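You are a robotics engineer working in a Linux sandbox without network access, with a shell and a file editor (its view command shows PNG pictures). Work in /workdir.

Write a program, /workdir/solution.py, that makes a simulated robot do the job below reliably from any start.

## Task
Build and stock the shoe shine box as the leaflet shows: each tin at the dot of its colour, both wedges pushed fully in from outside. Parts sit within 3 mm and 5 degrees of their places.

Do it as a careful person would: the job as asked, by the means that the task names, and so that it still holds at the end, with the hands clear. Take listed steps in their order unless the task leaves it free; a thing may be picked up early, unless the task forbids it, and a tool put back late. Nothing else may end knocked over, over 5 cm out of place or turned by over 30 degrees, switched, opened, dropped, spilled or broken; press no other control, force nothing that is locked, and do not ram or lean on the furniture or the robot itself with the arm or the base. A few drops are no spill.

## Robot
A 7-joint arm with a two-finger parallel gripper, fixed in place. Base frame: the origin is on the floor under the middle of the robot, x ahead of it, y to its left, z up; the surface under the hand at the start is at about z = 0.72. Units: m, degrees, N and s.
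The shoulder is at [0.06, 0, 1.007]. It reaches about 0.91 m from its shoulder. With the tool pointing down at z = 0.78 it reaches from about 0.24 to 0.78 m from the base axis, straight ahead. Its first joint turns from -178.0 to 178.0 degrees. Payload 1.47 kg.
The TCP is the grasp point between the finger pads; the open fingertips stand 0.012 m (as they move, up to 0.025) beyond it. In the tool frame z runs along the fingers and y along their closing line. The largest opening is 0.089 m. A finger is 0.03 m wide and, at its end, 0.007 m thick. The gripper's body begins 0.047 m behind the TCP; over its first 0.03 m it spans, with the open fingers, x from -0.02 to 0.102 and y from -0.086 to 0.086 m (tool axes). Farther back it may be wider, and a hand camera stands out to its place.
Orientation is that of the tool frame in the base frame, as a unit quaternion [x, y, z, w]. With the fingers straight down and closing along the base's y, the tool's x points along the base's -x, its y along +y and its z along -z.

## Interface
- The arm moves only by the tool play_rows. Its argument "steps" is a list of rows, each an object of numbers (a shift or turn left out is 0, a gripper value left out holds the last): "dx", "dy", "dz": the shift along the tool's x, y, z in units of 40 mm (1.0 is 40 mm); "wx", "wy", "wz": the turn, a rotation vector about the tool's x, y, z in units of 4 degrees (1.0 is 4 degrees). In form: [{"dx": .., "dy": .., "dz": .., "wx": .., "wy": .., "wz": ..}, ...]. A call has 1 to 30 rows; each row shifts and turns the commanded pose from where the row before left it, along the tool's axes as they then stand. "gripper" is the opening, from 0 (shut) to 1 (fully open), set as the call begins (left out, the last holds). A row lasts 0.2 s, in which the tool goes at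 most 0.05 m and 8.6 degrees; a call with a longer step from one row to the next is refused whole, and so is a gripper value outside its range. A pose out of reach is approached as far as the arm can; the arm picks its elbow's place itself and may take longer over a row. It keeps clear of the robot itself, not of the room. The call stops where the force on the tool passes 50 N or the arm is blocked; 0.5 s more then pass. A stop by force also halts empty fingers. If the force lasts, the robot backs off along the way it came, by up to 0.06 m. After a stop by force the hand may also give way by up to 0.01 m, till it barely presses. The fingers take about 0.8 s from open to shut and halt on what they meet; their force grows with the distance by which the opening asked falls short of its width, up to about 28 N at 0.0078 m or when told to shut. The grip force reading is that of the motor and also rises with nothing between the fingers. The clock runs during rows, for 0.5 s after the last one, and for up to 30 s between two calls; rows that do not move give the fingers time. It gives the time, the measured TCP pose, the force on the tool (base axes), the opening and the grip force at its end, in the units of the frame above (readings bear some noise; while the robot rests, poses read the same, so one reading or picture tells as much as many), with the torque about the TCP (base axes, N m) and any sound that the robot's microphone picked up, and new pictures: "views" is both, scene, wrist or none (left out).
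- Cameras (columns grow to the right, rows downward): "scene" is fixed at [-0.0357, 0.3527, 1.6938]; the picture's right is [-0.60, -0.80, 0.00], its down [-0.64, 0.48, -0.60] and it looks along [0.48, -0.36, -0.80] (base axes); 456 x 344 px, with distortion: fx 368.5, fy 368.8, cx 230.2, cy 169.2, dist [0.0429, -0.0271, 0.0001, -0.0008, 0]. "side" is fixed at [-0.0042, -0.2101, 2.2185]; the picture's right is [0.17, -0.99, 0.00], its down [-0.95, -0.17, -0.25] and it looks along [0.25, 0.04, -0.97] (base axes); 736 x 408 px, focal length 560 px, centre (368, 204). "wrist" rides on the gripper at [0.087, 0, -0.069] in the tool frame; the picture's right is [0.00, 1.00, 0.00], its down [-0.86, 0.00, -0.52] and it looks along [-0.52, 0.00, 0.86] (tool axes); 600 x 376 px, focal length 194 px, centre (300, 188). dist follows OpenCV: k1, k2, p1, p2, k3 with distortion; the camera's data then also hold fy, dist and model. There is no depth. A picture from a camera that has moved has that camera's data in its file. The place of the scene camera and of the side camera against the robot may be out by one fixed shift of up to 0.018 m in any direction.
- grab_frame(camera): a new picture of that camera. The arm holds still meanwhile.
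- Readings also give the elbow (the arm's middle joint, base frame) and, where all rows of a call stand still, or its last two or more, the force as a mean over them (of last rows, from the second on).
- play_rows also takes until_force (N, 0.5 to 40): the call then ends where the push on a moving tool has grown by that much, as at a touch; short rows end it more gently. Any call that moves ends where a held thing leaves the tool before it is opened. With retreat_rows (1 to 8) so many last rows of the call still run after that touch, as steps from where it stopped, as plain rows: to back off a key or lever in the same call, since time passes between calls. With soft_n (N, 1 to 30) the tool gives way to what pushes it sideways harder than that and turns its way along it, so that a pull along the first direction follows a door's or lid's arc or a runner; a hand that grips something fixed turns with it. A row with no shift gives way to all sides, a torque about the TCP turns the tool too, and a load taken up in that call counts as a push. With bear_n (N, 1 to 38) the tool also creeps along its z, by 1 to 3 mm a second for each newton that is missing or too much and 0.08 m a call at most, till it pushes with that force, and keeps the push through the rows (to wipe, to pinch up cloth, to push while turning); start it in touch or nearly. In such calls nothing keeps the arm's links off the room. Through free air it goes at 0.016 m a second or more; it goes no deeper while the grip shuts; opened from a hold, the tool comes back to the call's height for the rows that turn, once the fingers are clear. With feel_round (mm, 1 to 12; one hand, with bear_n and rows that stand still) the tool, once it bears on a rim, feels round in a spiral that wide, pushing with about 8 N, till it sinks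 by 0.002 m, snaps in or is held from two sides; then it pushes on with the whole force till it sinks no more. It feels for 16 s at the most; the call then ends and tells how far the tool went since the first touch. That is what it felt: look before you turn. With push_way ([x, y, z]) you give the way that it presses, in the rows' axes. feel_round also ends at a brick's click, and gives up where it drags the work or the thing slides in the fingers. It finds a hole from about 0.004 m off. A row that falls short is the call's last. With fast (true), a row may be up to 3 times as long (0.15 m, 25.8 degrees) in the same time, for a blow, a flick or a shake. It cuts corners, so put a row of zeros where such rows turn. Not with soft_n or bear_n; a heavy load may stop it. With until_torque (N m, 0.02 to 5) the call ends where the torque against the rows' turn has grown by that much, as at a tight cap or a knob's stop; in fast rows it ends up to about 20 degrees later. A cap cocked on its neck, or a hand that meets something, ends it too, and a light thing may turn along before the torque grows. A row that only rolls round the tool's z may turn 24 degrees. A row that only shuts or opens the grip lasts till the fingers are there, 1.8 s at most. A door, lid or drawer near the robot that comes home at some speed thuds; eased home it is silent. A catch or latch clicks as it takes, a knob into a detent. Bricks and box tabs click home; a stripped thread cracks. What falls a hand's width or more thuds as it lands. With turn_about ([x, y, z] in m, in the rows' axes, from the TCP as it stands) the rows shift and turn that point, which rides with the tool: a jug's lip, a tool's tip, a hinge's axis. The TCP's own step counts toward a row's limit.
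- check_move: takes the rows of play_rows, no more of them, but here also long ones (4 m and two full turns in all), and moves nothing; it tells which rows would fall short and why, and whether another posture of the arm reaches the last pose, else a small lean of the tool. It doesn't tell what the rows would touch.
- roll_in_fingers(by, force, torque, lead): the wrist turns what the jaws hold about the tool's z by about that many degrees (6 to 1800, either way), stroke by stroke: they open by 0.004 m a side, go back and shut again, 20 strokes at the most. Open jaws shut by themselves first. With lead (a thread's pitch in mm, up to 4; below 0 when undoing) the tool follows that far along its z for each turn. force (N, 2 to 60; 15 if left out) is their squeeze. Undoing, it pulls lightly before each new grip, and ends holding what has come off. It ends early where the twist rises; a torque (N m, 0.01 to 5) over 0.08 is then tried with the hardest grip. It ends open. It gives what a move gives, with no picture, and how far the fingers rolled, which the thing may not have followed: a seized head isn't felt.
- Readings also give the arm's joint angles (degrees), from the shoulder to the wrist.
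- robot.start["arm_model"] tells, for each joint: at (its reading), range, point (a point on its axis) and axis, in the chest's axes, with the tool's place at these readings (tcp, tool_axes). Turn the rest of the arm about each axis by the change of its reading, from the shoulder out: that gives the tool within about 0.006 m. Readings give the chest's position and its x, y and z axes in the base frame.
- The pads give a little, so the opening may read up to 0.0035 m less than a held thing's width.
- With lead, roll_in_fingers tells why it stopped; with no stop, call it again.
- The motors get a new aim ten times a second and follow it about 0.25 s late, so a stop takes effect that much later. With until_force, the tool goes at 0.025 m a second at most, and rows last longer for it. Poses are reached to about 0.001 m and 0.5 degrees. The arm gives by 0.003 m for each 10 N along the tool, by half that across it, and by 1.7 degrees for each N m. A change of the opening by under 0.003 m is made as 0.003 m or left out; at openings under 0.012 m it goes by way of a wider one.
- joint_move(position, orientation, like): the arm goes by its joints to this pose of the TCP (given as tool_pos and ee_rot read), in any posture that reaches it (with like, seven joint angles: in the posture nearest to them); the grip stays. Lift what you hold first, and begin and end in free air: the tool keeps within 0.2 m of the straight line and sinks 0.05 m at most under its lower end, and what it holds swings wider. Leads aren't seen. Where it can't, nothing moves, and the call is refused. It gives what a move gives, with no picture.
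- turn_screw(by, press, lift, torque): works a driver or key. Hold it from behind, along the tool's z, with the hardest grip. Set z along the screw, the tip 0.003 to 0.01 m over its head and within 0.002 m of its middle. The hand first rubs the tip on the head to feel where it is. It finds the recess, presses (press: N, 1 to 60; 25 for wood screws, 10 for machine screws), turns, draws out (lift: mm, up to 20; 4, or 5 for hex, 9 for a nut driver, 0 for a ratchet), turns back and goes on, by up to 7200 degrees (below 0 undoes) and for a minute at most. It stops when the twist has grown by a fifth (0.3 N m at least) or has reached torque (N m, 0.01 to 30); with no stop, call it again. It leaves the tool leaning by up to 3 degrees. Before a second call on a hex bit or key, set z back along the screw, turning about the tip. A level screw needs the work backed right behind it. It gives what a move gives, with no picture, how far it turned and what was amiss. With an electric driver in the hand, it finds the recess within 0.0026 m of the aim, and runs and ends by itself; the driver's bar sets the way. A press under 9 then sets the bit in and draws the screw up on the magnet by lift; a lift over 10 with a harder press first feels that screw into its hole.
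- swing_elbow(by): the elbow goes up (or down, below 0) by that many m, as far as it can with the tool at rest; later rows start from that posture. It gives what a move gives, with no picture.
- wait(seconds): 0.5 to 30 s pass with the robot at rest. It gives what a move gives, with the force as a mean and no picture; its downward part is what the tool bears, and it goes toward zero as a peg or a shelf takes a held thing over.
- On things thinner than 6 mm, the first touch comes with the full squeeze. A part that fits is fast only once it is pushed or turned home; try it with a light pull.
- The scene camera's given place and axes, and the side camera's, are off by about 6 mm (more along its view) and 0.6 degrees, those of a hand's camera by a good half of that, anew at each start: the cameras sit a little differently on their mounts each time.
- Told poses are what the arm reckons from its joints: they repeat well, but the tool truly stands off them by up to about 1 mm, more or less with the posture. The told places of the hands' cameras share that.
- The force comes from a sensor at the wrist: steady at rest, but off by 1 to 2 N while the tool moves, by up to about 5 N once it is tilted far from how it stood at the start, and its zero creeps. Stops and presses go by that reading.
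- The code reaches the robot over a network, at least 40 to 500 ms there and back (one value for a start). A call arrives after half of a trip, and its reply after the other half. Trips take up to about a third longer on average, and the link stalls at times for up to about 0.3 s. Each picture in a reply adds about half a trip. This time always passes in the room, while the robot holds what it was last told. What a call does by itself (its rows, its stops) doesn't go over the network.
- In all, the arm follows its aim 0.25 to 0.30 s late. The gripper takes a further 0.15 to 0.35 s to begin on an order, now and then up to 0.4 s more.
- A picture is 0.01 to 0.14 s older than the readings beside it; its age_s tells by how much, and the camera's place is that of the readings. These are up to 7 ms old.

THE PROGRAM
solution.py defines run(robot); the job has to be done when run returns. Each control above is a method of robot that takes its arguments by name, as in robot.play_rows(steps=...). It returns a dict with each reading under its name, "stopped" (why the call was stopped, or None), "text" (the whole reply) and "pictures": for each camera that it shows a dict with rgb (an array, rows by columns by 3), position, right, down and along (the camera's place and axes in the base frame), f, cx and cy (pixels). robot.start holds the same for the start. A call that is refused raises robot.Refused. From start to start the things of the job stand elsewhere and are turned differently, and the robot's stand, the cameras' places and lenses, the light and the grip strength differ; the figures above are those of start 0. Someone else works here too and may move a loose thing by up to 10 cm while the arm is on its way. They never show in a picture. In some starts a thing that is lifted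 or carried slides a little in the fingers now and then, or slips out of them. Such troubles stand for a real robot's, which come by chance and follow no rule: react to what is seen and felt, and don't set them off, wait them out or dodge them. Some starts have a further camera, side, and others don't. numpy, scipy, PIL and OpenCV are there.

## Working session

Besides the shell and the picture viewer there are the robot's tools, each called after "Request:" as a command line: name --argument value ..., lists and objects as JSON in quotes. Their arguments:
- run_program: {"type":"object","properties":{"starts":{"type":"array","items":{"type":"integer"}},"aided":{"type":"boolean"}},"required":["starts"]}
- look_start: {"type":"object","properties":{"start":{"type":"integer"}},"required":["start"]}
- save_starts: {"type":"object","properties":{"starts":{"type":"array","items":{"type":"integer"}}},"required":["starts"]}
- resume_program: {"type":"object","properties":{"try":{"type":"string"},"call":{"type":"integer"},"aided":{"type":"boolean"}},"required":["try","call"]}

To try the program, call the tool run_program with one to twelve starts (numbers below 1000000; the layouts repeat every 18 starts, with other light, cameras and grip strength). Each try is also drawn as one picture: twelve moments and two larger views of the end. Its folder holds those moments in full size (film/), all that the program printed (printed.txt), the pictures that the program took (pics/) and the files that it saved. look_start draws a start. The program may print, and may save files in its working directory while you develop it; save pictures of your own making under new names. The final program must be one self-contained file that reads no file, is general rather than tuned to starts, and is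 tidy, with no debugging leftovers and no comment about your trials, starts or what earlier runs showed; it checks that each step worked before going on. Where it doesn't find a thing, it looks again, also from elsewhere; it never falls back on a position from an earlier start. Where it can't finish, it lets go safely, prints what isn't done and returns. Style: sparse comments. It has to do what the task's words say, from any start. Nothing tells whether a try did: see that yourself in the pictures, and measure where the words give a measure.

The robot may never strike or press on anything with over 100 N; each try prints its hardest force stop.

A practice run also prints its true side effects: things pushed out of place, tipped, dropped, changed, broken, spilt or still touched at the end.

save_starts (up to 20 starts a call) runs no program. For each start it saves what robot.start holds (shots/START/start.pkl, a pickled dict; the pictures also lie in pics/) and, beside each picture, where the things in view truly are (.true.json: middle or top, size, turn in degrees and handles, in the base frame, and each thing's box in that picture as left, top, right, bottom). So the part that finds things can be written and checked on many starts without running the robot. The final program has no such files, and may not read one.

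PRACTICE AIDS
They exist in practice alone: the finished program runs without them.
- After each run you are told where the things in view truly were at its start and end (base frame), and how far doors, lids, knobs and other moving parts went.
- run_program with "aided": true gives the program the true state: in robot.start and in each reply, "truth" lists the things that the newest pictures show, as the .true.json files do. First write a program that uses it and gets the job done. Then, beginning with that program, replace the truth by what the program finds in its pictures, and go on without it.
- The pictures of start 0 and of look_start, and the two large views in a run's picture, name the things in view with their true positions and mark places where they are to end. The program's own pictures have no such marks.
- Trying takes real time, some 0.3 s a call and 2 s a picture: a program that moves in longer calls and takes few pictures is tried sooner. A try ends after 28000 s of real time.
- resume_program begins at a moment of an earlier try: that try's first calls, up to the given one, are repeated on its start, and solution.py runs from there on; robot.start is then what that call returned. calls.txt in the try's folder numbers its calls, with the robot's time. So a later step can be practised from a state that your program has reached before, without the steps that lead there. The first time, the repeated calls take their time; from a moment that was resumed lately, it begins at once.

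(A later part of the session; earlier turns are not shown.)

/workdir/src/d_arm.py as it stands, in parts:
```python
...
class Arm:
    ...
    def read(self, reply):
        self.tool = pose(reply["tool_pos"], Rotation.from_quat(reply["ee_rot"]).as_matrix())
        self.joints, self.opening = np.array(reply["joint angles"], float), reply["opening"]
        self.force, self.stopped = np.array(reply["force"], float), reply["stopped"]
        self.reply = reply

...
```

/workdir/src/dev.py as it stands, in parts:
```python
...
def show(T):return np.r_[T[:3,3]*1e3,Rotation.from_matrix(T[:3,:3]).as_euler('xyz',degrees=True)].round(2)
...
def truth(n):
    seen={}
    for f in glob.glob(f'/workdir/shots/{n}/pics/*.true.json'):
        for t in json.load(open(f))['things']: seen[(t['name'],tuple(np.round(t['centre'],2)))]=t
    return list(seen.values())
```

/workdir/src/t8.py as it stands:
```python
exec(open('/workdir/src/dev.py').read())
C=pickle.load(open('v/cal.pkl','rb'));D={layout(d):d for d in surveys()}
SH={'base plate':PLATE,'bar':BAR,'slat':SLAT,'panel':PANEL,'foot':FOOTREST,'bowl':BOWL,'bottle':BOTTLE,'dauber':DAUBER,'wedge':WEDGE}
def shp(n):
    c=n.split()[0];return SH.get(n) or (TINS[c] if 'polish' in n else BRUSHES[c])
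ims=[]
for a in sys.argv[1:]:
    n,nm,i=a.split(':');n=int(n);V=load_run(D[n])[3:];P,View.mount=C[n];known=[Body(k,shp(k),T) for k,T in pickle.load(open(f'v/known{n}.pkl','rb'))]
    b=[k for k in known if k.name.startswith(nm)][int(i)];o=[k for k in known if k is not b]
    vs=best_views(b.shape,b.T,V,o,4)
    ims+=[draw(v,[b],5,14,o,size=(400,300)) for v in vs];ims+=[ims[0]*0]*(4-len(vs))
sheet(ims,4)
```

View /workdir/v/m.png

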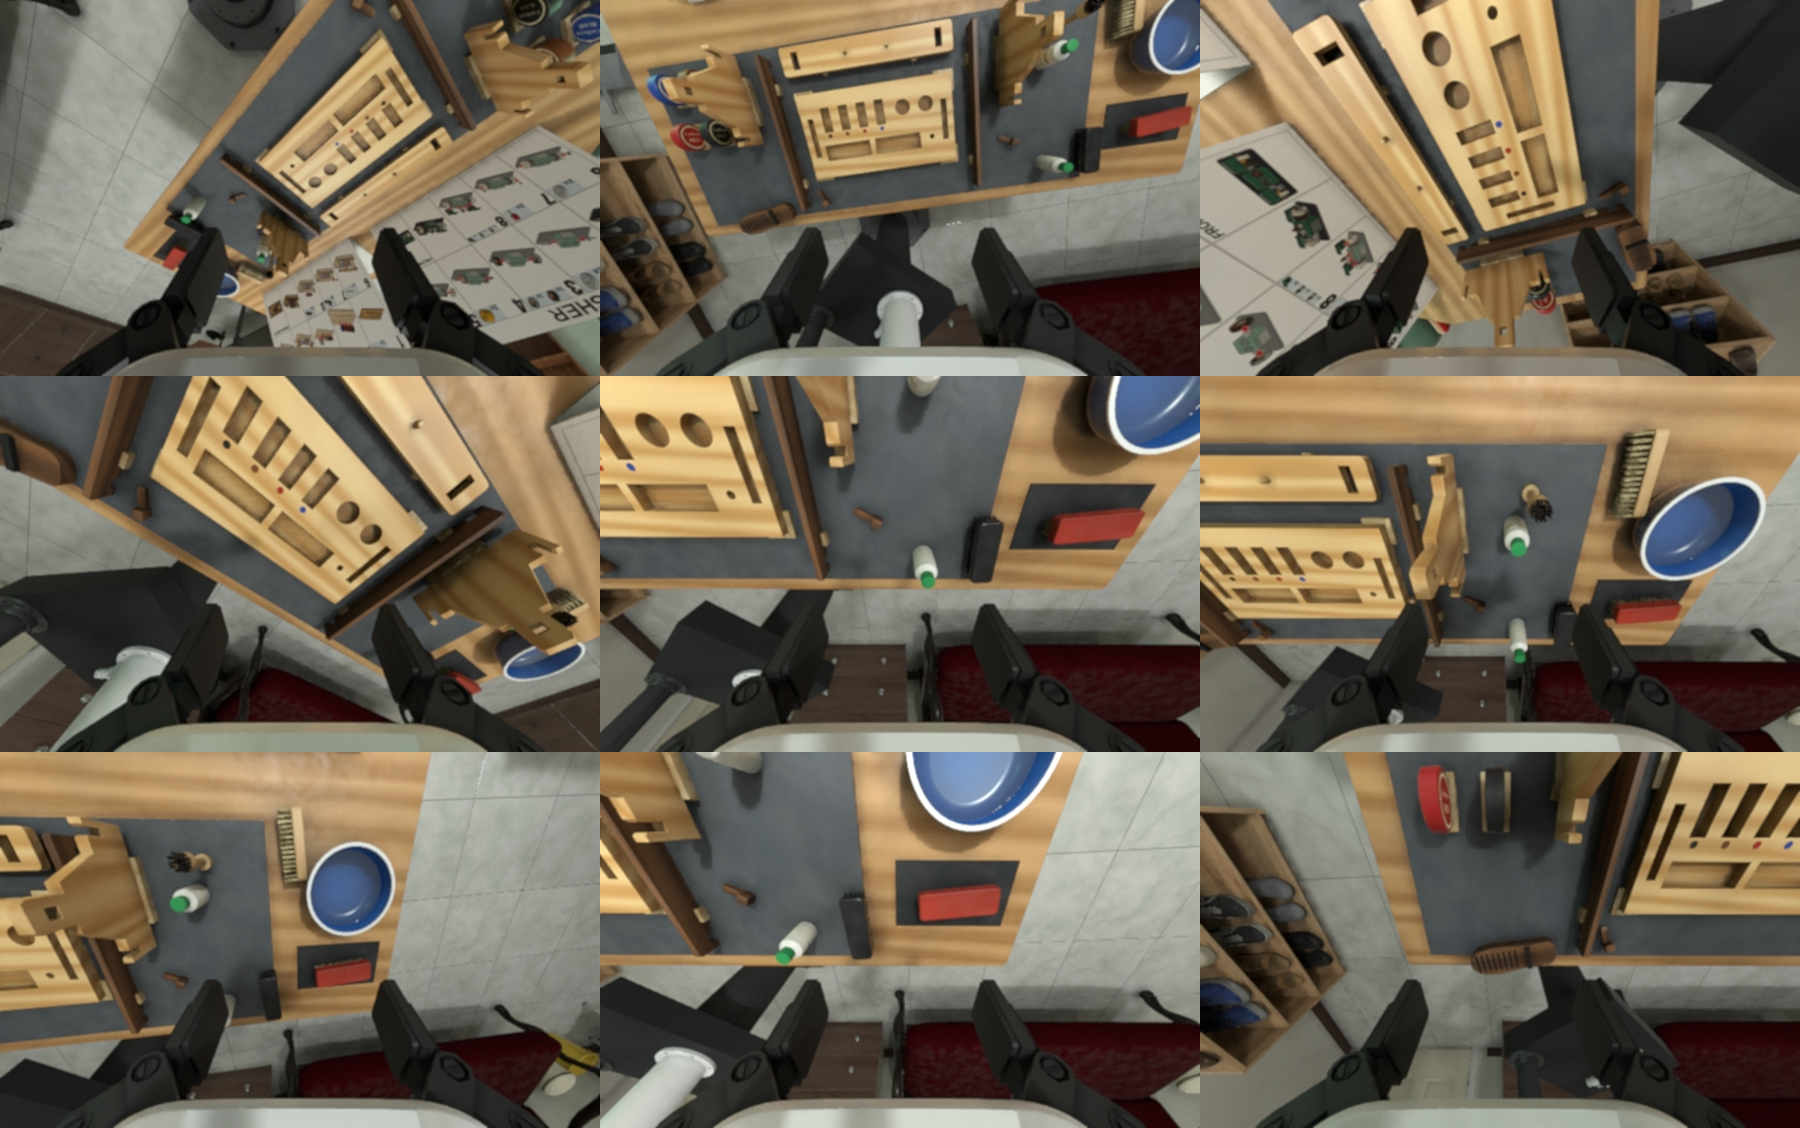

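```bash
cd /workdir; export OMP_NUM_THREADS=1 OPENBLAS_NUM_THREADS=1; python src/t8.py "10:black b:0" "10:beige b:0"; python - <<'E'
exec(open('/workdir/src/dev.py').read())
for k,T in pickle.load(open('v/known10.pkl','rb')): print(k,show(T))
for t in truth(10): print(t['name'],t['centre'])
print(json.dumps(truth(10)[0]))
E
```

```text
base plate [427.38 328.83 752.38   0.02  -0.03  44.97]
bar [531.47 432.91 738.12  -0.01  -0.03 -45.03]
slat [289.59 474.28 730.23   0.26   0.17  45.02]
slat [ 289.57  474.17  730.19   -0.01   -0.04 -135.03]
panel [ 307.53  576.81  730.11   -0.06    0.1  -135.09]
panel [674.43 208.45 730.09  -0.02  -0.09  44.93]
foot [ 90.17 428.79 730.74   0.37  -0.2  146.74]
red buffing [ 790.17 -135.63  725.76   -2.85   -1.86  140.17]
beige buffing [864.34  97.77 736.74  85.85  -5.25  54.25]
black buffing [740.05 -81.11 755.18 178.89  -0.52  45.43]
bottle [ 727.63  145.41  730.43    0.12   -0.23 -136.01]
bottle [590.26 -10.78 729.78  -0.14   0.42  46.45]
blue polish [239.95 700.26 757.67  -0.67  -0.1   45.01]
red polish [ 176.79  636.33  758.02   -0.57   -0.29 -135.18]
brown polish [ 283.27  657.62  758.39    0.18   -0.28 -135.44]
black polish [ 218.73  593.42  757.64    0.08   -0.2  -135.1 ]
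dauber [773.36 164.46 729.87  -1.24   0.68  43.89]
wedge [576.42  90.54 729.7   -0.68  -0.95 108.66]
wedge [218.99 347.6  730.35   0.03  -0.31  67.36]
pine end panel [0.308, 0.576, 0.807]
dark side slat [0.29, 0.474, 0.748]
dark wedge [0.219, 0.347, 0.739]
black buffing brush [0.663, -0.06, 0.746]
white cream bottle [0.728, 0.146, 0.768]
pine end panel [0.675, 0.209, 0.807]
dark side slat [0.573, 0.191, 0.748]
dark wedge [0.577, 0.091, 0.739]
beige buffing brush [0.88, 0.088, 0.736]
white cream bottle [0.591, -0.01, 0.768]
black polish tin [0.219, 0.594, 0.757]
brown polish tin [0.283, 0.658, 0.757]
red polish tin [0.177, 0.636, 0.757]
blue polish tin [0.24, 0.7, 0.757]
round polish dauber [0.774, 0.166, 0.777]
pine top bar [0.532, 0.433, 0.748]
{"name": "pine end panel", "centre": [0.308, 0.576, 0.807], "size": [0.012, 0.168, 0.155], "yaw": -45.0, "tilt": 0, "foot_top_z": [0.729, 0.884], "box": [208, 90, 250, 124]}
```

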